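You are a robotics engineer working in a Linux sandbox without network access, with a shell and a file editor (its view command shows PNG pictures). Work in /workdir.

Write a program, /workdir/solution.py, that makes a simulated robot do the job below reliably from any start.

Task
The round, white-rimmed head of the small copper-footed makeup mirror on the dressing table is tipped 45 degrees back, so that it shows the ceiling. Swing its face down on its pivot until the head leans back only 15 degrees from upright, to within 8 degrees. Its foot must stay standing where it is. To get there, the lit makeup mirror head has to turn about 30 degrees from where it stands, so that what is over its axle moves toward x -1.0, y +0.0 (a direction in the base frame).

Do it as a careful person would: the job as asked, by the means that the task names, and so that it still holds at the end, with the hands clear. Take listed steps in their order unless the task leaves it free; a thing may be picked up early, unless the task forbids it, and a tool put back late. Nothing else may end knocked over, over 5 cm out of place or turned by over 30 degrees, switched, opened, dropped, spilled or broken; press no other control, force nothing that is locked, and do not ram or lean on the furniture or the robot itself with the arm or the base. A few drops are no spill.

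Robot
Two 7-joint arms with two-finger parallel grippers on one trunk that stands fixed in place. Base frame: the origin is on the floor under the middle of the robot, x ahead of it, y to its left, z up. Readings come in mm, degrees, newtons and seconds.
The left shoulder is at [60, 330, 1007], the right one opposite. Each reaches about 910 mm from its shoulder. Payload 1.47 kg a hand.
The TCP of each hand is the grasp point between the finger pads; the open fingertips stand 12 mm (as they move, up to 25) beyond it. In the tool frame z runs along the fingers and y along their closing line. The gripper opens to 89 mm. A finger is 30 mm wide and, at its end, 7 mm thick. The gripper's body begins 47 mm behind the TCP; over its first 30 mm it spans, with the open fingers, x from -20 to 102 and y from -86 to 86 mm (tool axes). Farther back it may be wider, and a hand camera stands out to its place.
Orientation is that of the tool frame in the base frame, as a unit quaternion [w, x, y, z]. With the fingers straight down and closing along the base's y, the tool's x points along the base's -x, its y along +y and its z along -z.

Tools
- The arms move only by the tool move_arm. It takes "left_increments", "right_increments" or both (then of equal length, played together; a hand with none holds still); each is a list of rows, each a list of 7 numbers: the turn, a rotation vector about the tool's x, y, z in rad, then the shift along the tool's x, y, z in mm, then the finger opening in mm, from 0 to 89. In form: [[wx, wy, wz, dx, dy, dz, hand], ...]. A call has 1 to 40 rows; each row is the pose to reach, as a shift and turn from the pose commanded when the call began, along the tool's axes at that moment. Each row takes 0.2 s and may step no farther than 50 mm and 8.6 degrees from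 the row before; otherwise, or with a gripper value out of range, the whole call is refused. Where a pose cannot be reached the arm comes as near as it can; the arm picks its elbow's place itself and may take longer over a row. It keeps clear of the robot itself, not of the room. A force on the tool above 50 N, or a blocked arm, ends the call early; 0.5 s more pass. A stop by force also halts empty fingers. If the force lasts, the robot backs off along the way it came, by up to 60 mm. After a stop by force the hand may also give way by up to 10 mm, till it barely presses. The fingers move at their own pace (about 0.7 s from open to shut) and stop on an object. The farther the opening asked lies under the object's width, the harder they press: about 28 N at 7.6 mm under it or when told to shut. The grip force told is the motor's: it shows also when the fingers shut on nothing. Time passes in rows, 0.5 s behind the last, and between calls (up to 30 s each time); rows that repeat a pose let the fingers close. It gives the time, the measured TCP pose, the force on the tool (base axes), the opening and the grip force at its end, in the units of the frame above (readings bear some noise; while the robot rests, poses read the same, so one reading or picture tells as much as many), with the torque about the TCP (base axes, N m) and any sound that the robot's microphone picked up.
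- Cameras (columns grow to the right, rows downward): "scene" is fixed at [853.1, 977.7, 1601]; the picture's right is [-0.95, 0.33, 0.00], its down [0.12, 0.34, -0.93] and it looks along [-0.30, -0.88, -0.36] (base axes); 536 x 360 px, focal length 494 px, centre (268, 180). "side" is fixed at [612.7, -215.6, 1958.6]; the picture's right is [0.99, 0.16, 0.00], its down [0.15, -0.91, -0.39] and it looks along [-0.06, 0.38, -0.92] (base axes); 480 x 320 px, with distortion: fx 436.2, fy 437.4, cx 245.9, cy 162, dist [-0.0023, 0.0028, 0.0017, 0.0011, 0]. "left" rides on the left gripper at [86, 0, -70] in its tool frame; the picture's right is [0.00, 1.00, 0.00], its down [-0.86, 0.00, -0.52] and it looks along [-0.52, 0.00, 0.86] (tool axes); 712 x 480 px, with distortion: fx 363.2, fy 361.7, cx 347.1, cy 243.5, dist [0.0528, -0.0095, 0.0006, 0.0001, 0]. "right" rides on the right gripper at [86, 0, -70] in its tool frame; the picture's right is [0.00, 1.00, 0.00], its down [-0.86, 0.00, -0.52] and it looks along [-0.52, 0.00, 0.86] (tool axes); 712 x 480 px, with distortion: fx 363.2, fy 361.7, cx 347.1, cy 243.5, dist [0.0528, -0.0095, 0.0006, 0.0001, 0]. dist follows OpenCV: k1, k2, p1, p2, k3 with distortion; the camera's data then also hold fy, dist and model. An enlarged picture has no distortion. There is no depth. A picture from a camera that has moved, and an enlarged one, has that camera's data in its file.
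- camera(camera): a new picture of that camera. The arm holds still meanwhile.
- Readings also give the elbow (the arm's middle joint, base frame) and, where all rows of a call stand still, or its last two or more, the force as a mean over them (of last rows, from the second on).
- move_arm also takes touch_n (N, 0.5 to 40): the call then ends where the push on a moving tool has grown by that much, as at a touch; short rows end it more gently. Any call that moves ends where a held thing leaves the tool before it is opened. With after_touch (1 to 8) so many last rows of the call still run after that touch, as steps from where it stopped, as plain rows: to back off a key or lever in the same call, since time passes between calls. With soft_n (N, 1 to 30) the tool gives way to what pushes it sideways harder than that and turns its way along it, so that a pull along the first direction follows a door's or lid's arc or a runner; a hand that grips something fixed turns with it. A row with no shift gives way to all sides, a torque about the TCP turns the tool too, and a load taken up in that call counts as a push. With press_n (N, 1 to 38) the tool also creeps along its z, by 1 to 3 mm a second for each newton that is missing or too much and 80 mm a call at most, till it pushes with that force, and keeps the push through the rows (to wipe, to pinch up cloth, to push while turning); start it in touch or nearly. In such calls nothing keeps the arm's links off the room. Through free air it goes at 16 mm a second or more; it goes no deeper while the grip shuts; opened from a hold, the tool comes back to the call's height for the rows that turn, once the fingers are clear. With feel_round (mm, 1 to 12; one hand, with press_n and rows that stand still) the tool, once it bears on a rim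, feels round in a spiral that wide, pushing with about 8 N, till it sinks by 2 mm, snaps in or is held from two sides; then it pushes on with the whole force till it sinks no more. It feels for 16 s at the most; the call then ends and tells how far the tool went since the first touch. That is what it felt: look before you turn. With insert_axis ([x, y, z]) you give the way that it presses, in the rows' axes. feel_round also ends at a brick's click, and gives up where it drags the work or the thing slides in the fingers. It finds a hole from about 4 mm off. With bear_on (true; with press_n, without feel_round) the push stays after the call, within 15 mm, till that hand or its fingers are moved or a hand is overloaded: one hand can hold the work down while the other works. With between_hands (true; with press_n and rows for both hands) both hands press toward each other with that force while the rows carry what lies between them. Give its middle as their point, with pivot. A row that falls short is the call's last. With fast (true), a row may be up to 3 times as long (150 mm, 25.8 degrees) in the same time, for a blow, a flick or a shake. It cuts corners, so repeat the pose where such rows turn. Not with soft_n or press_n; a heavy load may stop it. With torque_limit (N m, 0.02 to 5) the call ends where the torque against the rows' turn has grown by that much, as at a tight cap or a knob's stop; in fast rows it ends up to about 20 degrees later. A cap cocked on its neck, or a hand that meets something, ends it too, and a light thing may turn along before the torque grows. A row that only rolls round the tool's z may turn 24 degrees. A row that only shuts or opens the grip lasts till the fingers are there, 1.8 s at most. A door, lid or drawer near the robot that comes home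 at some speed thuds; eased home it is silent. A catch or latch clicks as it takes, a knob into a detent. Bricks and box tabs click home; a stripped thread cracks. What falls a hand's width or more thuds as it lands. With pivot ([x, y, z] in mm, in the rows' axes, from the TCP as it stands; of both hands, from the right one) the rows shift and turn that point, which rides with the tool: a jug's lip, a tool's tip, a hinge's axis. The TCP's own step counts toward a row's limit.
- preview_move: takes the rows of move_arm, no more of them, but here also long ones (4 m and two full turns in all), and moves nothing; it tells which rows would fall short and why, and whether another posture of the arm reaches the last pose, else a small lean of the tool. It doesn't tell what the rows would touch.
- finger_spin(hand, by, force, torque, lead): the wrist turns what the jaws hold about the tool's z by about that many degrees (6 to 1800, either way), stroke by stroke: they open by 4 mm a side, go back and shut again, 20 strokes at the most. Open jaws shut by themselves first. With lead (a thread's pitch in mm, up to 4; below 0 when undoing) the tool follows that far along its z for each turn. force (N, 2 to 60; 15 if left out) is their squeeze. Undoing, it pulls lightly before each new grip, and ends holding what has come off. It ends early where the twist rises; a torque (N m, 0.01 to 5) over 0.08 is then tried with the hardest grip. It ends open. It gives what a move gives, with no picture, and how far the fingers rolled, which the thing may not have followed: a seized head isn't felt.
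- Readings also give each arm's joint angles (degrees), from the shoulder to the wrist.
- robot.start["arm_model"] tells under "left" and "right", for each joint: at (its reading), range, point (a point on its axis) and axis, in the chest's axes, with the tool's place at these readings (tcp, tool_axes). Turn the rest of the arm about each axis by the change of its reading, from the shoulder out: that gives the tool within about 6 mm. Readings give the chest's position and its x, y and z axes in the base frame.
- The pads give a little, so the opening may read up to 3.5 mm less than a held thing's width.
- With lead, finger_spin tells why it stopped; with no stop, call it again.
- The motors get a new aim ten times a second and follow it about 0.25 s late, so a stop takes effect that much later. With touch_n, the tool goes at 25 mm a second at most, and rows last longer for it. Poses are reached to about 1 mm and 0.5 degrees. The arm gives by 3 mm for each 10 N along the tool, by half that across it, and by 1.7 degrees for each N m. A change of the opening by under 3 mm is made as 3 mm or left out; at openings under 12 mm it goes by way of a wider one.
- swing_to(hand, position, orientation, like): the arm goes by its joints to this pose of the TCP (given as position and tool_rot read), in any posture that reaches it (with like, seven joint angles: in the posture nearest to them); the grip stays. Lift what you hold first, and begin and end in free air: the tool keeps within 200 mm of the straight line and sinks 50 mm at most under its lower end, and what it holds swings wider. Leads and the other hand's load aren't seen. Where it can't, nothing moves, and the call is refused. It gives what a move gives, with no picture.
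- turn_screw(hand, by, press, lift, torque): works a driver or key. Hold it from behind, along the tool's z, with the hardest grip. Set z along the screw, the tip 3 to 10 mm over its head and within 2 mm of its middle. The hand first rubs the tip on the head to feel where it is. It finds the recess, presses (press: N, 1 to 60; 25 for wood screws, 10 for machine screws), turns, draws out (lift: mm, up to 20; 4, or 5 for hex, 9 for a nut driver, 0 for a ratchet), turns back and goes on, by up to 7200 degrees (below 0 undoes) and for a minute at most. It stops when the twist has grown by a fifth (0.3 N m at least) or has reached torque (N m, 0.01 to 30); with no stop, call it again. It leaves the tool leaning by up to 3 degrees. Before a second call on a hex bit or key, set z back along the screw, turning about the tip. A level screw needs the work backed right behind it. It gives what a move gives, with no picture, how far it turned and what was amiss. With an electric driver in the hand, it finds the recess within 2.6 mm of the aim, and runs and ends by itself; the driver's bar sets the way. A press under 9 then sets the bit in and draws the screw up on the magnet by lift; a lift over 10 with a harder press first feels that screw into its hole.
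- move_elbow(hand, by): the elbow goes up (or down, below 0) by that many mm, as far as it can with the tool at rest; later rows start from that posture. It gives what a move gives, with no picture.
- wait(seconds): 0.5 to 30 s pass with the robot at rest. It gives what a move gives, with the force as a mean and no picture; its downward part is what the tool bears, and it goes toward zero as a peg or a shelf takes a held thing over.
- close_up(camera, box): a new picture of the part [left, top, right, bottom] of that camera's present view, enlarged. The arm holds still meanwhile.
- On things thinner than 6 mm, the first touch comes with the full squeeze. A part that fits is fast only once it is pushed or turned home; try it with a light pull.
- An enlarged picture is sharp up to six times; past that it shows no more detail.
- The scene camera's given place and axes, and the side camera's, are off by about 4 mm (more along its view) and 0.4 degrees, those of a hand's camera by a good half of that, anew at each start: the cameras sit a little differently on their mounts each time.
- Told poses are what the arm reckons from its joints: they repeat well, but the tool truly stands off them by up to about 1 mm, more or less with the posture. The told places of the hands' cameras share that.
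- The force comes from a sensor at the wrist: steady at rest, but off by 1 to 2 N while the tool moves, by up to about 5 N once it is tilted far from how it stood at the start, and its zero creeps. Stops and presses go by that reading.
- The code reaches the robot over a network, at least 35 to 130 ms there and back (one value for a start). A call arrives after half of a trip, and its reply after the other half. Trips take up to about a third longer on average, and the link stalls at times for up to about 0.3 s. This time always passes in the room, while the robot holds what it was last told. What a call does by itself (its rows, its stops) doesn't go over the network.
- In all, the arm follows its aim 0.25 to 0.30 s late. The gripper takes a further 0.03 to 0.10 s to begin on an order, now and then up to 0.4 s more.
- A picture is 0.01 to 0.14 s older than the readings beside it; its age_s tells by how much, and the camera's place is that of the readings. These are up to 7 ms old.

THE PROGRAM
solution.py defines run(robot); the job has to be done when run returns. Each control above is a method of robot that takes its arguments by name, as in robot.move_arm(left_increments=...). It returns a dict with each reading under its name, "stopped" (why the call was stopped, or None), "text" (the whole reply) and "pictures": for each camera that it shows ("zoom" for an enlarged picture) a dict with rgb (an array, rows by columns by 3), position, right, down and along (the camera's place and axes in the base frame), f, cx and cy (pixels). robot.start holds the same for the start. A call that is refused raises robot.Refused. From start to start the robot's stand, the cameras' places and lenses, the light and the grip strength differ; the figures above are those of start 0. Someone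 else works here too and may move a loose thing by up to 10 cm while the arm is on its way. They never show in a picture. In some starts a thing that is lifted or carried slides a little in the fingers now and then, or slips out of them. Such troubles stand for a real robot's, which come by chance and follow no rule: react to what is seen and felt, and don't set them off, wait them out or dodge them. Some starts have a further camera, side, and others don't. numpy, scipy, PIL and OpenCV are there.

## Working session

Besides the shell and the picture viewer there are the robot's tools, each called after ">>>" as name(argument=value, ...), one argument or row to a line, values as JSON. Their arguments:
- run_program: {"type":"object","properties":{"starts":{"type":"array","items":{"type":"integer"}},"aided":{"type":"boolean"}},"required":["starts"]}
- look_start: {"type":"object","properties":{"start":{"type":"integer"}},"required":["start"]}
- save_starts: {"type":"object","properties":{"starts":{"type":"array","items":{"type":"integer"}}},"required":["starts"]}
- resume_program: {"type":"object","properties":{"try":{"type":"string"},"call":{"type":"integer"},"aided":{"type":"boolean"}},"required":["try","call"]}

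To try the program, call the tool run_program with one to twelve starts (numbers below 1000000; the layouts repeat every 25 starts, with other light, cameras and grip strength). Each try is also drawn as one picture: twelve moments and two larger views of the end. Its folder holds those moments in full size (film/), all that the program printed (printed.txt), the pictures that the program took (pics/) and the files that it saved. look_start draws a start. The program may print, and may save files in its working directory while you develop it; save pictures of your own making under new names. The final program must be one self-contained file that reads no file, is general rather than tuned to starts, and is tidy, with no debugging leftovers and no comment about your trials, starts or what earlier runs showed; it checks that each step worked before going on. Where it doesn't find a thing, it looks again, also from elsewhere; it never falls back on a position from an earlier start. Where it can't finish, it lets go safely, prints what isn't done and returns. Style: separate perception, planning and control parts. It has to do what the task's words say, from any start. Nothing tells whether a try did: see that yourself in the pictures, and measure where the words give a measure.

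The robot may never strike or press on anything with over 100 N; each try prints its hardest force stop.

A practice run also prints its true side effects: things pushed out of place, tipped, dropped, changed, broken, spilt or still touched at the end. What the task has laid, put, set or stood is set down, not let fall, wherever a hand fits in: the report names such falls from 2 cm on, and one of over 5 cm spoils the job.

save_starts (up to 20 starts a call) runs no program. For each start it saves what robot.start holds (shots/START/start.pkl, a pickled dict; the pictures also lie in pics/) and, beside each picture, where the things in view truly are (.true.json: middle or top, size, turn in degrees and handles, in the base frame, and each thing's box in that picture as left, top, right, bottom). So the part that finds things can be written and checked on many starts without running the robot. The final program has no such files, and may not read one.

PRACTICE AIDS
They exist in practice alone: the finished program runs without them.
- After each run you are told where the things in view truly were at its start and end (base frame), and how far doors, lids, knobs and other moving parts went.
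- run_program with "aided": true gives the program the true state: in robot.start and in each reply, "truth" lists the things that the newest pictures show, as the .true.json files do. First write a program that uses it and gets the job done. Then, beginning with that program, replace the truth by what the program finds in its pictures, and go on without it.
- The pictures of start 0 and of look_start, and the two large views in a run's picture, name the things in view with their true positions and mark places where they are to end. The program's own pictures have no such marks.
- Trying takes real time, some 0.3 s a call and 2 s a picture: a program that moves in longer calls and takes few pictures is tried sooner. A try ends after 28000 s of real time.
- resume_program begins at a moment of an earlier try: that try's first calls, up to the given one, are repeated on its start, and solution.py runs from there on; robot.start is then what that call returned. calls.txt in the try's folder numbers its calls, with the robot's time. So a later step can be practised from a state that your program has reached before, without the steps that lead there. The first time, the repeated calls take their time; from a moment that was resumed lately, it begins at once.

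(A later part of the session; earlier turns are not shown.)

```bash
cd /workdir; ls runs/004_start0 runs/004_start0/pics; cut -c1-330 runs/004_start0/printed.txt; cat runs/004_start0/calls.txt | cut -c1-200
```

```text
runs/004_start0:
calls.txt
film
film.png
pics
printed.txt
solution.py
views.pkl

runs/004_start0/pics:
000_left.json
000_left.png
000_right.json
000_right.png
000_scene.json
000_scene.png
000_side.json
000_side.png
001_zoom.json
001_zoom.png
002_zoom.json
002_zoom.png
[{'name': 'lit makeup mirror head', 'centre': [760.0, 110.0, 1114.0], 'handles': [[781.0, 24.0, 1135.0]], 'moves': 'turns', 'axis': [0.0, 1.0, 0.0], 'pivot': [762.0, 110.0, 1105.0], 'now': 45.0, 'shut_open': [-5.0, 45.0]}]
3.75 times; it has an f, cx and cy of its own
{'position': array([ 853.1,  977.7, 1601. ]), 'right': array([-0.9451,  0.3268,  0.    ]), 'down': array([ 0.1184,  0.3423, -0.9321]), 'along': array([-0.3046, -0.8809, -0.3621]), 'f': 1854.5, 'cx': 643.0, 'cy': -97.5, 'age_s': 0.077, 'rgb': (360, 536, 3)}
3.34 times; it has an f, cx and cy of its own
{'position': array([ 612.7, -215.6, 1958.6]), 'right': array([0.9865, 0.1639, 0.    ]), 'down': array([ 0.151 , -0.9087, -0.3892]), 'along': array([-0.0638,  0.384 , -0.9211]), 'f': 1457.5, 'cx': -80.9, 'cy': 73.6, 'age_s': 0.056, 'rgb': (320, 480, 3)}
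time_s: 2.2
left_position: [434.4, 128.1, 1306.8]
left_tool_rot: [0.0, -0.001, 1.0, 0.0]
left_force: [0.2, -0.1, 0.0]
left_moment: [0.03, 0.04, -0.01]
left_finger_gap: 88.8
left_gripper_force: 0.0
left_joint angles: [34.4, 21.9, -15.5, 24.5, 7.9, 134.1, -154.4]
left_elbow: [196.9, 252.9, 1260.3]
left hand out of reach, approached as far as the arm can: row 6 (row 6: the arm is stretched; short by 18.0 mm and 0.0 degrees)
right_position: [359.3, -155.6, 1252.0]
right_tool_rot: [0.0, 0.0, 1.0, 0.0]
right_force: [0.3, 0.4, -0.2]
right_moment: [-0.06, 0.04, 0.01]
right_finger_gap: 88.8
right_gripper_force: 0.1
right_joint angles: [70.4, -17.3, -28.7, 83.2, -8.8, 111.7, -140.6]
right_elbow: [68.9, -379.1, 1300.0]
left joints allow a turn about the tool's z of: [20.0, -340.0]
chest position: [0.2, -0.3, 1007.3]
chest axes: [[1.0, -0.0001, 0.0], [0.0001, 1.0, 0.0], [0.0, 0.0, 1.0]]
dict_keys(['stopped', 'text', 'time_s', 'left_position', 'left_tool_rot', 'left_force', 'left_moment', 'left_finger_gap', 'left_gripper_force', 'left_joint angles', 'left_elbow', 'left hand out of reach, approached as far as the arm can', 'right_position', 'right_tool_rot', 'right_force', 'right_moment', 'right_finger_gap', 'rig
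0 1 [0.71 0.   0.71] {'stopped': None, 'text': 'left hand would fall short: row 1 (row 1: the arm is stretched; short by 382.0 mm and 148.0 degrees; another posture of the arm reaches the last pose)', 'left hand would fall short': 'row 1 (row 1: the arm is stretched; short by 382.0 mm and 148.0 degrees; another posture of the ar
0 -1 [-0.71 -0.   -0.71] {'stopped': None, 'text': 'left hand would fall short: row 1 (row 1: joint 3, 7 at its end (1 is at the shoulder); short by 55.0 mm and 14.0 degrees; another posture of the arm reaches the last pose)', 'left hand would fall short': 'row 1 (row 1: joint 3, 7 at its end (1 is at the shoulder); short by 55.
15 1 [0.68 0.26 0.68] {'stopped': None, 'text': 'left hand would fall short: row 1 (row 1: the arm is stretched; short by 377.0 mm and 158.0 degrees; another posture of the arm reaches the last pose)', 'left hand would fall short': 'row 1 (row 1: the arm is stretched; short by 377.0 mm and 158.0 degrees; another posture of the a
15 -1 [-0.68 -0.26 -0.68] {'stopped': None, 'text': 'left hand would fall short: row 1 (row 1: joint 2, 7 at its end (1 is at the shoulder); short by 48.0 mm and 13.0 degrees; another posture of the arm reaches the last pose)', 'left hand would fall short': 'row 1 (row 1: joint 2, 7 at its end (1 is at the shoulder); short by 48
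30 1 [0.61 0.5  0.61] {'stopped': None, 'text': 'left hand would fall short: row 1 (row 1: the arm is stretched; short by 371.0 mm and 168.0 degrees; another posture of the arm reaches the last pose)', 'left hand would fall short': 'row 1 (row 1: the arm is stretched; short by 371.0 mm and 168.0 degrees; another posture of the a
30 -1 [-0.61 -0.5  -0.61] {'stopped': None, 'text': 'left hand would fall short: row 1 (row 1: joint 2, 7 at its end (1 is at the shoulder); short by 45.0 mm and 14.0 degrees; another posture of the arm reaches the last pose)', 'left hand would fall short': 'row 1 (row 1: joint 2, 7 at its end (1 is at the shoulder); short by 45
-15 1 [ 0.68 -0.26  0.68] {'stopped': None, 'text': 'left hand would fall short: row 1 (row 1: the arm is stretched; short by 387.0 mm and 138.0 degrees; no clear posture reaches the last pose from here; it does with the tool turned by [-1.0, -5.0, 29.0] degrees about the base axes)', 'left hand would fall short': 'row 1 (row 1:
-15 -1 [-0.68  0.26 -0.68] {'stopped': None, 'text': 'left hand would fall short: row 1 (row 1: joint 7 at its end (1 is at the shoulder); short by 100.0 mm and 24.0 degrees; no clear posture reaches the last pose from here; it does with the tool turned by [-1.0, -5.0, 29.0] degrees about the base axes)', 'left hand would fall s
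1 0.2 s close_up
2 0.3 s close_up
3 2.2 s move_arm
4 2.3 s preview_move
5 2.4 s preview_move
6 2.5 s preview_move
7 2.6 s preview_move
8 2.6 s preview_move
9 2.7 s preview_move
10 2.8 s preview_move
11 2.9 s preview_move
```

View /workdir/runs/004_start0/film.png

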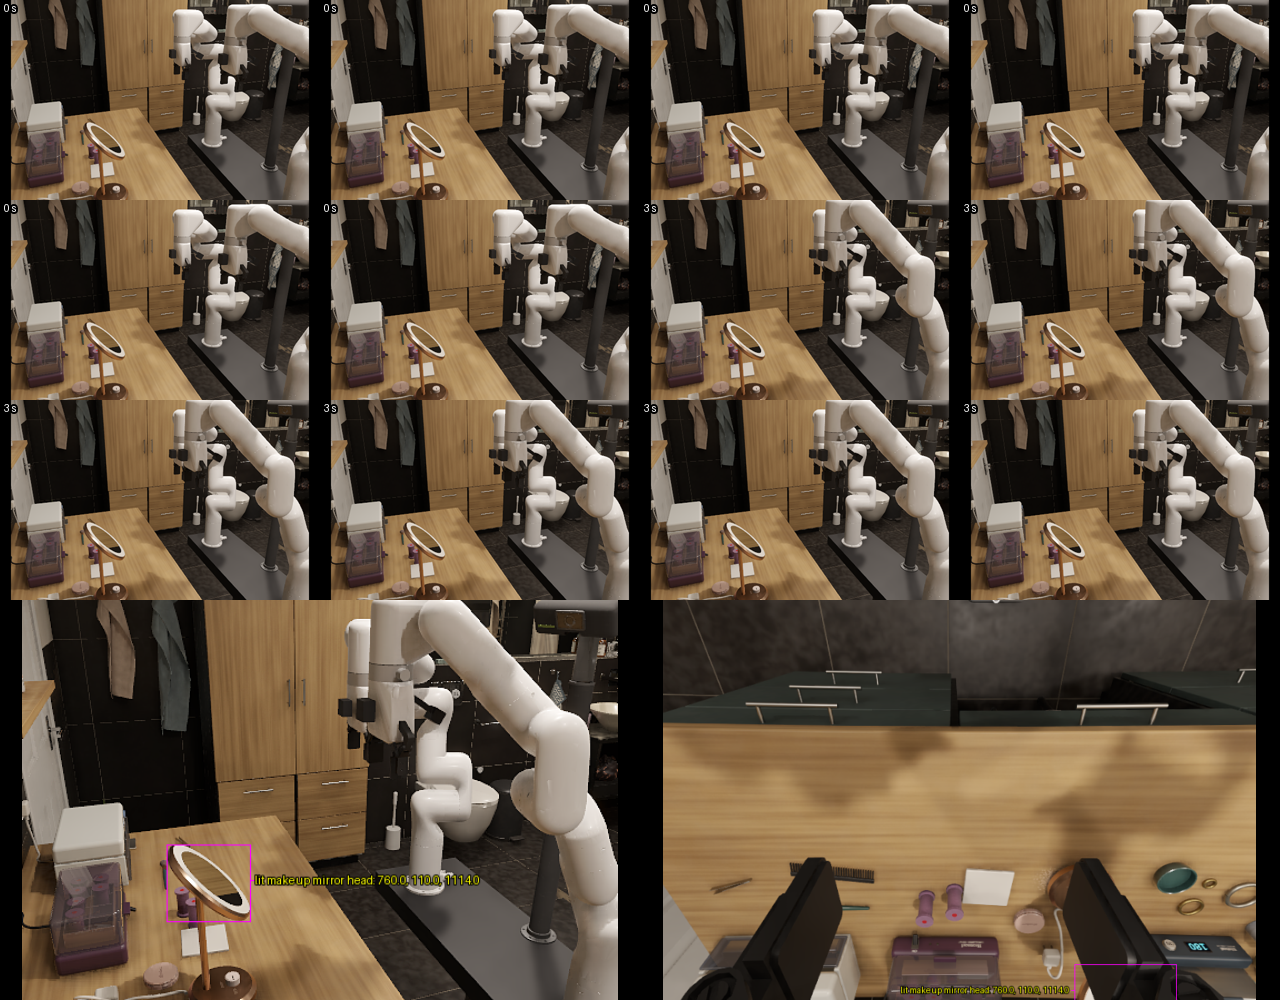

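```bash
cd /workdir; python3 -c "
from PIL import Image
a=Image.open('runs/004_start0/pics/001_zoom.png');b=Image.open('runs/004_start0/pics/002_zoom.png')
im=Image.new('RGB',(1016,360));im.paste(a,(0,0));im.paste(b,(536,0));im.resize((1524,540),Image.LANCZOS).save('pics/z.png')
"; ls runs/004_start0/film
```

```text
00_0s.png
01_0s.png
02_0s.png
03_0s.png
04_0s.png
05_0s.png
06_3s.png
07_3s.png
08_3s.png
09_3s.png
10_3s.png
11_3s.png
```

View /workdir/pics/z.png

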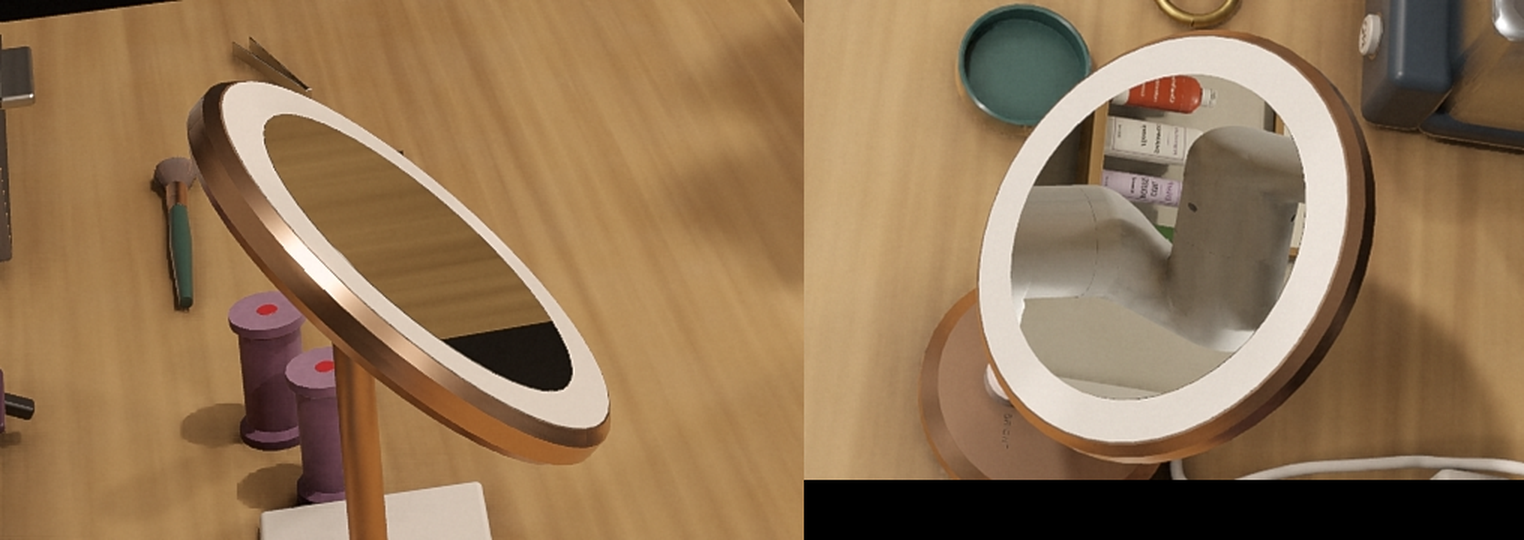

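```bash
cd /workdir/dev; cat > kin.py <<'EOF'
import numpy as np, pickle
from scipy.spatial.transform import Rotation as Rot
from scipy.optimize import least_squares
class Arm:
    def __init__(s, start, hand):
        m = start["arm_model"][hand]
        A = np.array(start["chest axes"]).T; o = np.array(start["chest position"])
        s.q0 = np.array(m["at"]); s.rng = np.array(m["range"])
        s.pts = np.array(m["point"]) @ A.T + o; s.ax = np.array(m["axis"]) @ A.T
        s.ax /= np.linalg.norm(s.ax, axis=1)[:, None]
        s.tcp = A @ np.array(m["tcp"]) + o; s.R0 = A @ np.array(m["tool_axes"]).T
    def fk(s, q):
        Rs = Rot.from_rotvec(s.ax*np.radians(np.asarray(q)-s.q0)[:, None]).as_matrix()
        R = np.eye(3); t = np.zeros(3); pts = []
        for i in range(7):
            pts.append(R@s.pts[i]+t)
            t = t + R@(s.pts[i]-Rs[i]@s.pts[i]); R = R@Rs[i]
        return R@s.tcp+t, R@s.R0, np.array(pts)
    def ik(s, p, R, q, margin=3, w=0.01):
        q = np.clip(q, s.rng[:,0]+margin+.01, s.rng[:,1]-margin-.01); qs = q.copy()
        def res(q):
            pp, RR, _ = s.fk(q)
            return np.r_[pp-p, 300*Rot.from_matrix(RR@R.T).as_rotvec(), w*(q-qs)]
        o = least_squares(res, q, bounds=(s.rng[:,0]+margin, s.rng[:,1]-margin), max_nfev=60)
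        return o.x, np.linalg.norm(o.fun[:6])
def tri(cams, uvs):
    import cv2
    A = np.zeros((3,3)); b = np.zeros(3)
    for c, uv in zip(cams, uvs):
        K = np.array([[c['f'],0,c['cx']],[0,c.get('fy',c['f']),c['cy']],[0,0,1]])
        x,y = cv2.undistortPoints(np.array([[uv]],float),K,np.array(c.get('dist',np.zeros(5)),float))[0,0]
        d = x*c['right']+y*c['down']+c['along']; d/=np.linalg.norm(d)
        M = np.eye(3)-np.outer(d,d); A+=M; b+=M@c['position']
    return np.linalg.solve(A,b)
EOF
cat > t1.py <<'EOF'
from kin import *
st = pickle.load(open('../shots/0/start.pkl','rb')); P=st['pictures']
print('paper', tri([P['right'],P['side'],P['scene']],[(391,344),(314,296),(164,306)]))
print('teal', tri([P['left'],P['right']],[(423,346),(615,331)]))
print('knob', tri([P['left'],P['scene']],[(327,362),(189,340)]))
print('redcap', tri([P['left'],P['side']],[(642,400),(374,27)]))
print('cleaner disp', tri([P['left'],P['right']],[(465,420),(641,415)]))
for hand in ('left','right'):
  arm=Arm(st,hand); s = 1 if hand=='left' else -1
  for cy in (10,110):
   piv=np.array([762,cy,1105.]); 
   for phi in (0,15,30,45):
    out=[]
    for th in (45,15):
        t=np.radians(th); f=np.radians(phi)
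        u=np.array([np.sin(t),0,np.cos(t)]); n=np.array([-np.cos(t),0,np.sin(t)])
        C=piv+n*8+u*5
        z=-s*np.array([0,1,0])*np.cos(f)+u*np.sin(f)
        for sg in (1,-1):
            y=sg*n; x=np.cross(y,z); p=C-z*75
            w=p-z*246.7; sh=arm.pts[0]; d=w-sh; ax=d@z; pe=np.linalg.norm(d-ax*z)
        out.append((np.round(np.hypot(ax,pe-76)), np.round(w)))
    print(hand,cy,phi,out)
EOF
python3 t1.py
```

```text
paper [757.65956805 -77.69341542 865.57985725]
teal [715.87350546 287.60706905 870.67764912]
knob [730.57713637 108.67323627 898.38130872]
redcap [855.14610987 740.10757014 877.42991294]
cleaner disp [907.23307803 390.18514368 890.46494444]
left 10 0 [(np.float64(632.0), array([ 760.,  332., 1114.])), (np.float64(627.0), array([ 756.,  332., 1112.]))]
left 10 15 [(np.float64(569.0), array([ 701.,  321., 1055.])), (np.float64(599.0), array([ 734.,  321., 1031.]))]
left 10 30 [(np.float64(519.0), array([ 646.,  289., 1000.])), (np.float64(582.0), array([714., 289., 957.]))]
left 10 45 [(np.float64(488.0), array([599., 237., 953.])), (np.float64(579.0), array([697., 237., 892.]))]
left 110 0 [(np.float64(640.0), array([ 760.,  432., 1114.])), (np.float64(636.0), array([ 756.,  432., 1112.]))]
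left 110 15 [(np.float64(573.0), array([ 701.,  421., 1055.])), (np.float64(605.0), array([ 734.,  421., 1031.]))]
left 110 30 [(np.float64(516.0), array([ 646.,  389., 1000.])), (np.float64(583.0), array([714., 389., 957.]))]
left 110 45 [(np.float64(475.0), array([599., 337., 953.])), (np.float64(571.0), array([697., 337., 892.]))]
right 10 0 [(np.float64(632.0), array([ 760., -312., 1114.])), (np.float64(627.0), array([ 756., -312., 1112.]))]
right 10 15 [(np.float64(570.0), array([ 701., -301., 1055.])), (np.float64(599.0), array([ 734., -301., 1031.]))]
right 10 30 [(np.float64(522.0), array([ 646., -269., 1000.])), (np.float64(584.0), array([ 714., -269.,  957.]))]
right 10 45 [(np.float64(493.0), array([ 599., -217.,  953.])), (np.float64(582.0), array([ 697., -217.,  892.]))]
right 110 0 [(np.float64(643.0), array([ 760., -212., 1114.])), (np.float64(638.0), array([ 756., -212., 1112.]))]
right 110 15 [(np.float64(586.0), array([ 701., -201., 1055.])), (np.float64(613.0), array([ 734., -201., 1031.]))]
right 110 30 [(np.float64(547.0), array([ 646., -169., 1000.])), (np.float64(603.0), array([ 714., -169.,  957.]))]
right 110 45 [(np.float64(528.0), array([ 599., -117.,  953.])), (np.float64(608.0), array([ 697., -117.,  892.]))]
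```

```bash
cd /workdir/dev; cat > t2.py <<'EOF'
from kin import *
np.set_printoptions(precision=0,suppress=True,linewidth=150)
st = pickle.load(open('../shots/0/start.pkl','rb')); P=st['pictures']
print('table edge', tri([P['left'],P['right']],[(388,168),(592,129)]))
def grasp(piv,s,th,phi,sg,back=0):
    t=np.radians(th); f=np.radians(phi)
    u=np.array([np.sin(t),0,np.cos(t)]); n=np.array([-np.cos(t),0,np.sin(t)])
    C=piv+n*8+u*5
    z=-s*np.array([0,1,0])*np.cos(f)+u*np.sin(f)
    y=sg*s*n; x=np.cross(y,z)
    return C-z*(75+back), np.c_[x,y,z]
def look(C,s,az,el,dist,up):
    a=np.radians(az); e=np.radians(el)
    d=-np.array([-np.cos(e)*np.cos(a), s*np.cos(e)*np.sin(a), np.sin(e)])
    right=np.cross(d,[0,0,1])*up; right/=np.linalg.norm(right); down=np.cross(d,right)
    Rc=np.c_[right,down,d]; M=np.c_[[0,1,0],[-0.856,0,-0.517],[-0.517,0,0.856]]
    R=Rc@M.T
    return C-d*dist-R@np.array([86,0,-70]), R
for hand in ('left','right'):
  arm=Arm(st,hand); s = 1 if hand=='left' else -1
  for cy in (10,110):
    piv=np.array([762,cy,1105.])
    for sg in (1,-1):
      for j7 in (-140,0,140):
        q=arm.q0.copy(); q[6]=j7
        print(hand,cy,'camup' if sg>0 else 'camdown',j7)
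        seq=[look(piv,s,45,30,380,sg),grasp(piv,s,45,18,sg,60),grasp(piv,s,45,18,sg),grasp(piv,s,15,18,sg),grasp(piv,s,15,18,sg,60)]
        outs=[]
        for p,R in seq:
            q,e=arm.ik(p,R,q); outs.append((q,e,arm.fk(q)[2]))
        if max(o[1] for o in outs)<1:
            for q,e,pts in outs: print('   ',q,'elbow',pts[3],'wrist',pts[5])
            break
EOF
python3 t2.py
```

```text
table edge [415. 217. 748.]
left 10 camup -140
    [  27.  -21.  -21.  130.  111.   41. -125.] elbow [  17.  373. 1299.] wrist [ 361.  323. 1249.]
    [  3.  40.  -9.  84. 110.  94. -77.] elbow [ 288.  328. 1199.] wrist [ 613.  368. 1072.]
    [  7.  41.  -8.  80. 112.  87. -76.] elbow [ 292.  308. 1193.] wrist [ 625.  310. 1084.]
    [   5.   53.   -8.   66.  113.   97. -102.] elbow [ 324.  313. 1144.] wrist [ 662.  321. 1049.]
    [   1.   53.   -9.   68.  111.  102. -103.] elbow [ 326.  336. 1140.] wrist [ 658.  378. 1032.]
left 10 camdown -140
left 10 camdown 0
    [ 43.  10. -40.  65.  25.  84. 142.] elbow [ 149.  293. 1289.] wrist [ 452.  254. 1462.]
    [  6.  40. -14.  85. 112.  95. 103.] elbow [ 289.  319. 1198.] wrist [ 612.  368. 1071.]
    [ 10.  42. -12.  80. 115.  89. 105.] elbow [ 291.  300. 1192.] wrist [ 625.  310. 1083.]
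    [  8.  53. -13.  66. 117.  98.  79.] elbow [ 324.  305. 1143.] wrist [ 661.  321. 1049.]
    [  3.  54. -14.  68. 115. 104.  78.] elbow [ 327.  327. 1139.] wrist [ 657.  378. 1032.]
left 110 camup -140
    [  24.  -21.  -34.  130.   97.   52. -118.] elbow [  13.  383. 1296.] wrist [ 358.  420. 1242.]
    [ -5.  43. -14.  80. 108. 104. -74.] elbow [ 297.  361. 1185.] wrist [ 611.  467. 1068.]
    [  0.  43. -13.  79. 110.  97. -73.] elbow [ 296.  340. 1188.] wrist [ 623.  409. 1080.]
    [ -2.  54. -12.  64. 112. 106. -99.] elbow [ 328.  351. 1136.] wrist [ 660.  419. 1046.]
    [ -7.  58. -13.  61. 111. 111. -98.] elbow [ 332.  376. 1120.] wrist [ 655.  476. 1027.]
left 110 camdown -140
left 110 camdown 0
    [ 28.   8. -35.  66.  27.  88. 132.] elbow [ 147.  318. 1292.] wrist [ 451.  342. 1467.]
    [ -8.  43.  -9.  80. 105. 101. 106.] elbow [ 294.  370. 1186.] wrist [ 611.  467. 1069.]
    [ -3.  42.  -8.  79. 107.  95. 106.] elbow [ 295.  349. 1189.] wrist [ 624.  409. 1081.]
    [ -5.  54.  -7.  64. 109. 104.  81.] elbow [ 327.  359. 1137.] wrist [ 660.  420. 1046.]
    [-10.  57.  -8.  61. 108. 109.  81.] elbow [ 330.  384. 1121.] wrist [ 655.  477. 1028.]
right 10 camup -140
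    [  47.  -23.  -34.  129.  112.   32. -130.] elbow [  29. -405. 1294.] wrist [ 364. -306. 1254.]
    [ 13.  41. -22.  85. 118.  97. -76.] elbow [ 288. -296. 1196.] wrist [ 612. -347. 1071.]
    [ 17.  43. -20.  80. 120.  90. -74.] elbow [ 290. -277. 1189.] wrist [ 624. -290. 1082.]
    [  14.   54.  -20.   67.  123.  100. -100.] elbow [ 323. -283. 1140.] wrist [ 661. -300. 1048.]
    [  10.   54.  -22.   69.  121.  106. -101.] elbow [ 326. -305. 1138.] wrist [ 657. -358. 1031.]
right 10 camdown -140
right 10 camdown 0
    [ 59.  15. -61.  64.  33.  86. 141.] elbow [ 152. -267. 1283.] wrist [ 452. -232. 1463.]
    [ 16.  42. -26.  85. 120.  99. 105.] elbow [ 288. -288. 1194.] wrist [ 612. -347. 1070.]
    [ 20.  43. -24.  80. 122.  92. 106.] elbow [ 290. -270. 1187.] wrist [ 624. -289. 1081.]
    [ 16.  55. -24.  67. 126. 101.  81.] elbow [ 322. -276. 1138.] wrist [ 660. -300. 1046.]
    [ 12.  55. -26.  69. 124. 108.  80.] elbow [ 327. -297. 1136.] wrist [ 656. -357. 1030.]
right 110 camup -140
    [  50.  -15.  -25.  123.  131.   26. -141.] elbow [  58. -368. 1303.] wrist [ 371. -213. 1264.]
    [ 18.  41. -15.  83. 120.  85. -78.] elbow [ 284. -270. 1194.] wrist [ 614. -248. 1073.]
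    [ 22.  45. -13.  74. 122.  78. -76.] elbow [ 292. -249. 1176.] wrist [ 625. -190. 1084.]
    [  19.   57.  -15.   59.  124.   88. -101.] elbow [ 322. -252. 1124.] wrist [ 661. -201. 1049.]
    [  16.   55.  -16.   67.  122.   95. -103.] elbow [ 322. -272. 1136.] wrist [ 658. -259. 1033.]
right 110 camdown -140
right 110 camdown 0
    [ 59.  26. -62.  51.  41.  89. 148.] elbow [ 178. -225. 1260.] wrist [ 454. -142. 1460.]
    [ 16.  41. -11.  82. 118.  84. 101.] elbow [ 286. -278. 1195.] wrist [ 614. -249. 1074.]
    [ 20.  45.  -9.  73. 120.  77. 103.] elbow [ 293. -256. 1177.] wrist [ 626. -191. 1084.]
    [ 17.  57. -10.  59. 120.  87.  78.] elbow [ 324. -258. 1125.] wrist [ 662. -201. 1049.]
    [ 13.  54. -12.  66. 119.  94.  76.] elbow [ 323. -279. 1137.] wrist [ 659. -259. 1034.]
```

```bash
cd /workdir; cat > dev/explore2_tail.py <<'EOF'

def pose(r, hand):
    q = r[hand+"_tool_rot"]
    return np.array(r[hand+"_position"], float), Rot.from_quat([q[1], q[2], q[3], q[0]]).as_matrix()
def quat(R):
    q = Rot.from_matrix(R).as_quat(); return [float(q[3]), *map(float, q[:3])]
def rows_to(p0, R0, p1, R1, gap):
    dp = R0.T @ (p1-p0); w = Rot.from_matrix(R0.T @ R1).as_rotvec()
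    n = int(max(1, np.ceil(np.linalg.norm(dp)/25), np.ceil(np.degrees(np.linalg.norm(w))/6)))
    return [[*map(float, w*k/n), *map(float, dp*k/n), gap] for k in range(1, n+1)]
def proj(c, P):
    d = P - c["position"]
    return np.array([c["cx"]+c["f"]*(d@c["right"])/(d@c["along"]), c["cy"]+c["f"]*(d@c["down"])/(d@c["along"])]), c["f"]/(d@c["along"])
def grasp(piv,s,th,phi,sg,back=0):
    t=np.radians(th); f=np.radians(phi)
    u=np.array([np.sin(t),0,np.cos(t)]); n=np.array([-np.cos(t),0,np.sin(t)])
    C=piv+n*12
    z=-s*np.array([0,1,0])*np.cos(f)+u*np.sin(f)
    y=sg*s*n; x=np.cross(y,z)
    return C-z*(88+back), np.c_[x,y,z]
def aim(cam, C, up):
    d=(C-cam)/np.linalg.norm(C-cam)
    right=np.cross(d,[0,0,1])*up; right/=np.linalg.norm(right); down=np.cross(d,right)
    Rc=np.c_[right,down,d]; M=np.c_[[0,1,0],[-0.856,0,-0.517],[-0.517,0,0.856]]
    R=Rc@M.T
    return cam-R@np.array([86,0,-70]), Rot.from_matrix(R).as_matrix()
def look(C,s,az,el,dist,up):
    a=np.radians(az); e=np.radians(el)
    return aim(C+dist*np.array([-np.cos(e)*np.cos(a), s*np.cos(e)*np.sin(a), np.sin(e)]), C, up)

def run(robot):
    r = robot.start
    piv = np.array(r["truth"][0]["pivot"]); C = piv + [-8, 0, 8]
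    pics = {}
    def shot(name, cam, full=True, half=125):
        if full:
            c = robot.camera(camera=cam)["pictures"][cam]; pics[name] = c
        else: c = robot.start["pictures"][cam]
        (u, v), sc = proj(c, C); h = half*sc
        H, W = c["rgb"].shape[:2]
        box=[int(max(0,u-h)), int(max(0,v-h)), int(min(W,u+h)), int(min(H,v+h))]
        z = robot.close_up(camera=cam, box=box)
        print(name, box, z["text"], z["pictures"]["zoom"]["rgb"].shape)
        pics[name+"_zoom"] = z["pictures"]["zoom"]
    for cam in ("scene", "side"):
        if cam in r["pictures"]: shot(cam, cam, False)
    arm = Arm(r, "left")
    p, R = look(C, 1, 45, 30, 380, 1)
    q, e = arm.ik(p, R, np.array([25,-21,-25,130,105,45,-120.]))
    print(q, e)
    r = robot.swing_to(hand="left", position=p.tolist(), orientation=quat(R), like=q.tolist()); print(r["text"])
    shot("look", "left")
    p0, R0 = pose(r, "right")
    p, R = aim(np.array([330, -200, 1300.]), C, -1)
    r = robot.move_arm(right_increments=rows_to(p0, R0, p, R, 89)); print(r["text"])
    shot("obs", "right")
    for name, back in (("pre120", 120), ("pre50", 50)):
        p, R = grasp(piv, 1, 45, 18, 1, back)
        r = robot.move_arm(left_increments=rows_to(*pose(r, "left"), p, R, 89)); print(r["text"])
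        shot(name, "left")
    p, R = grasp(piv, 1, 45, 18, 1, 120)
    r = robot.move_arm(left_increments=rows_to(*pose(r, "left"), p, R, 89)); print(r["text"])
    p, R = aim(piv+[-8, 300, 8], C, 1)
    p, R = aim(piv+[-8, 270, 8], C+[0,0,-80], 1)
    print(robot.preview_move(left_increments=rows_to(*pose(r, "left"), p, R, 89))["text"])
    p, R = aim(piv+[-45, 280, -29], C+[0,0,-10], 1)
    print(p, robot.preview_move(left_increments=rows_to(*pose(r, "left"), p, R, 89))["text"])
    pickle.dump(pics, open("views.pkl", "wb"))
EOF
cat dev/kin.py dev/explore2_tail.py > solution.py
```

```text
(no output)
```

>>> run_program(
  starts=[0],
  aided=true,
)

```text
start 0: the program ran to its end; ended at 12 s after 17 calls; force stops 0; side effects: none; picture: runs/005_start0/film.png
truly, at the start (base frame, mm): lit makeup mirror head middle [760.0, 110.0, 1114.0], turned to 45.0 degrees (shut -5.0, open 45.0)
truly, at the end (base frame, mm): lit makeup mirror head middle [760.0, 110.0, 1114.0], turned to 45.0 degrees (shut -5.0, open 45.0); ring dish middle [720.0, 290.0, 869.0], turned -90.0 degrees; gold ring middle [740.0, 370.0, 863.0], turned -90.0 degrees; gold hoop middle [810.0, 360.0, 863.0], turned -90.0 degrees; silver bangle middle [770.0, 450.0, 864.0], turned -90.0 degrees; ultrasonic bath start key middle [899.0, 330.0, 892.0], slid to -0.0 (shut 0.0, open 3.0); lit makeup mirror dimmer middle [730.0, 110.0, 896.0], turned to 0.0 degrees (shut 0.0, open 180.0); lit makeup mirror middle [750.0, 110.0, 980.0], turned -90.0 degrees; liquid soap bottle cap middle [870.0, 525.0, 978.0], turned -90.0 degrees; ultrasonic bath lid middle [988.0, 390.0, 990.0], turned to -0.0 degrees (shut 0.0, open 105.0); liquid soap bottle middle [870.0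, 525.0, 921.0], turned -90.0 degrees; ultrasonic bath middle [975.0, 390.0, 922.0], turned -90.0 degrees; lit makeup mirror cord middle [923.0, 91.0, 889.0]; blusher brush middle [730.0, 630.0, 865.0], turned -85.0 degrees; blusher compact lid middle [860.0, 20.0, 874.0], turned to -0.0 degrees (shut 0.0, open 125.0); blusher compact middle [860.0, 20.0, 865.0], turned -90.0 degrees
truly, parts that move: lit makeup mirror head turns from -5 (shut) to 45 (open) degrees: 45 at the start, 45 to 45 on the way, 45 at the end; lit makeup mirror dimmer turns from 0 (shut) to 180 (open) degrees: 0 at the start, 0 to 0 on the way, 0 at the end; ultrasonic bath start key slides from 0 (shut) to 3 (open) mm: -0 at the start, -0 to -0 on the way, -0 at the end; ultrasonic bath lid turns from 0 (shut) to 105 (open) degrees: -0 at the start, -0 to -0 on the way, -0 at the end; blusher compact lid turns from 0 (shut) to 125 (open) degrees: -0 at the start, -0 to -0 on the way, -0 at the end
.165, 0.371]
left_force: [-0.7, 1.6, 0.2]
left_moment: [0.07, 0.12, 0.03]
left_finger_gap: 88.8
left_gripper_force: 0.1
left_joint angles: [-1.6, 47.6, -30.3, 81.1, 114.2, 117.2, -73.1]
left_elbow: [306.0, 364.0, 1171.1]
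right_position: [419.2, -134.4, 1299.8]
right_tool_rot: [0.319, -0.292, 0.895, 0.106]
right_force: [0.1, 0.1, 1.0]
right_moment: [-0.09, 0.09, 0.0]
right_finger_gap: 88.8
right_gripper_force: 0.1
right_joint angles: [75.9, -40.5, -26.3, 107.1, -26.3, 71.1, -166.9]
right_elbow: [45.0, -485.1, 1260.0]
left joints allow a turn about the tool's z of: [130.0, -250.0]
chest position: [0.1, -0.3, 1007.3]
chest axes: [[1.0, 0.0, 0.0], [0.0, 1.0, 0.0], [0.0, 0.0, 1.0]]
pre120 [187, 0, 508, 312] 1.56 times; it has an f, cx and cy of its own (481, 712, 3)
time_s: 10.1
left_position: [723.6, 241.4, 1083.8]
left_tool_rot: [0.687, 0.605, -0.164, 0.368]
left_force: [-0.6, 1.9, 0.4]
left_moment: [0.11, 0.11, 0.01]
left_finger_gap: 88.8
left_gripper_force: 0.1
left_joint angles: [5.1, 44.7, -29.3, 82.5, 116.2, 110.3, -72.2]
left_elbow: [299.7, 334.0, 1183.1]
right_position: [419.1, -134.3, 1299.9]
right_tool_rot: [0.318, -0.292, 0.896, 0.106]
right_force: [0.4, -0.1, 1.3]
right_moment: [-0.09, 0.15, 0.02]
right_finger_gap: 88.8
right_gripper_force: 0.2
right_joint angles: [75.9, -40.5, -26.2, 107.1, -26.2, 71.1, -166.9]
right_elbow: [45.0, -485.1, 1260.0]
left joints allow a turn about the tool's z of: [130.0, -250.0]
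chest position: [0.2, -0.3, 1007.3]
chest axes: [[1.0, 0.0, -0.0001], [0.0, 1.0, 0.0], [0.0001, 0.0, 1.0]]
pre50 [141, 0, 551, 392] 1.24 times; it has an f, cx and cy of its own (481, 712, 3)
time_s: 11.6
left_position: [707.7, 307.0, 1068.3]
left_tool_rot: [0.689, 0.601, -0.163, 0.371]
left_force: [-0.8, 1.3, 0.5]
left_moment: [0.11, 0.13, 0.05]
left_finger_gap: 88.8
left_gripper_force: 0.0
left_joint angles: [-2.1, 47.4, -29.3, 81.2, 114.0, 116.9, -73.0]
left_elbow: [306.2, 365.0, 1171.9]
right_position: [419.0, -134.7, 1299.8]
right_tool_rot: [0.319, -0.292, 0.895, 0.106]
right_force: [0.6, -0.1, 1.1]
right_moment: [-0.09, 0.16, 0.04]
right_finger_gap: 88.8
right_gripper_force: 0.2
right_joint angles: [75.9, -40.5, -26.3, 107.1, -26.2, 71.1, -166.9]
right_elbow: [45.0, -486.0, 1259.9]
left joints allow a turn about the tool's z of: [130.0, -250.0]
chest position: [0.1, -0.4, 1007.3]
chest axes: [[1.0, 0.0, 0.0], [0.0, 1.0, 0.0001], [0.0, -0.0001, 1.0]]
every row is in reach
[ 731.07898623  283.4563204  1048.67722775] every row is in reach
```

```bash
cd /workdir; cat > dev/mont.py <<'EOF'
import sys,glob
from PIL import Image
out=sys.argv[1]; cols=int(sys.argv[2]); fs=sys.argv[3:]
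ims=[Image.open(f).convert('RGB') for f in fs]
w=max(i.width for i in ims); h=max(i.height for i in ims)
im=Image.new('RGB',(w*cols,h*((len(ims)+cols-1)//cols)))
for k,i in enumerate(ims): im.paste(i,((k%cols)*w,(k//cols)*h))
im.save(out)
EOF
ls runs/005_start0/pics/*.png; python3 dev/mont.py pics/m.png 2 $(ls runs/005_start0/pics/*.png | tail -8); head -8 runs/005_start0/printed.txt;  grep -n -i "swing\|posture" runs/005_start0/printed.txt
```

```text
runs/005_start0/pics/000_left.png
runs/005_start0/pics/000_right.png
runs/005_start0/pics/000_scene.png
runs/005_start0/pics/000_side.png
runs/005_start0/pics/001_zoom.png
runs/005_start0/pics/002_zoom.png
runs/005_start0/pics/004_left.png
runs/005_start0/pics/005_zoom.png
runs/005_start0/pics/008_right.png
runs/005_start0/pics/009_zoom.png
runs/005_start0/pics/011_left.png
runs/005_start0/pics/012_zoom.png
runs/005_start0/pics/014_left.png
runs/005_start0/pics/015_zoom.png
scene [107, 190, 234, 318] 2.81 times; it has an f, cx and cy of its own (360, 536, 3)
side [278, 127, 400, 249] 2.63 times; it has an f, cx and cy of its own (320, 480, 3)
[  21.18419508  -22.62306759  -31.05022363  130.27918983   95.99560296
   52.16917174 -116.90521866] 0.0005611302386374844
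time_s: 3.1
left_position: [571.9, 292.7, 1218.4]
left_tool_rot: [0.274, 0.647, -0.267, 0.66]
left_force: [-1.1, 0.9, 0.1]
```

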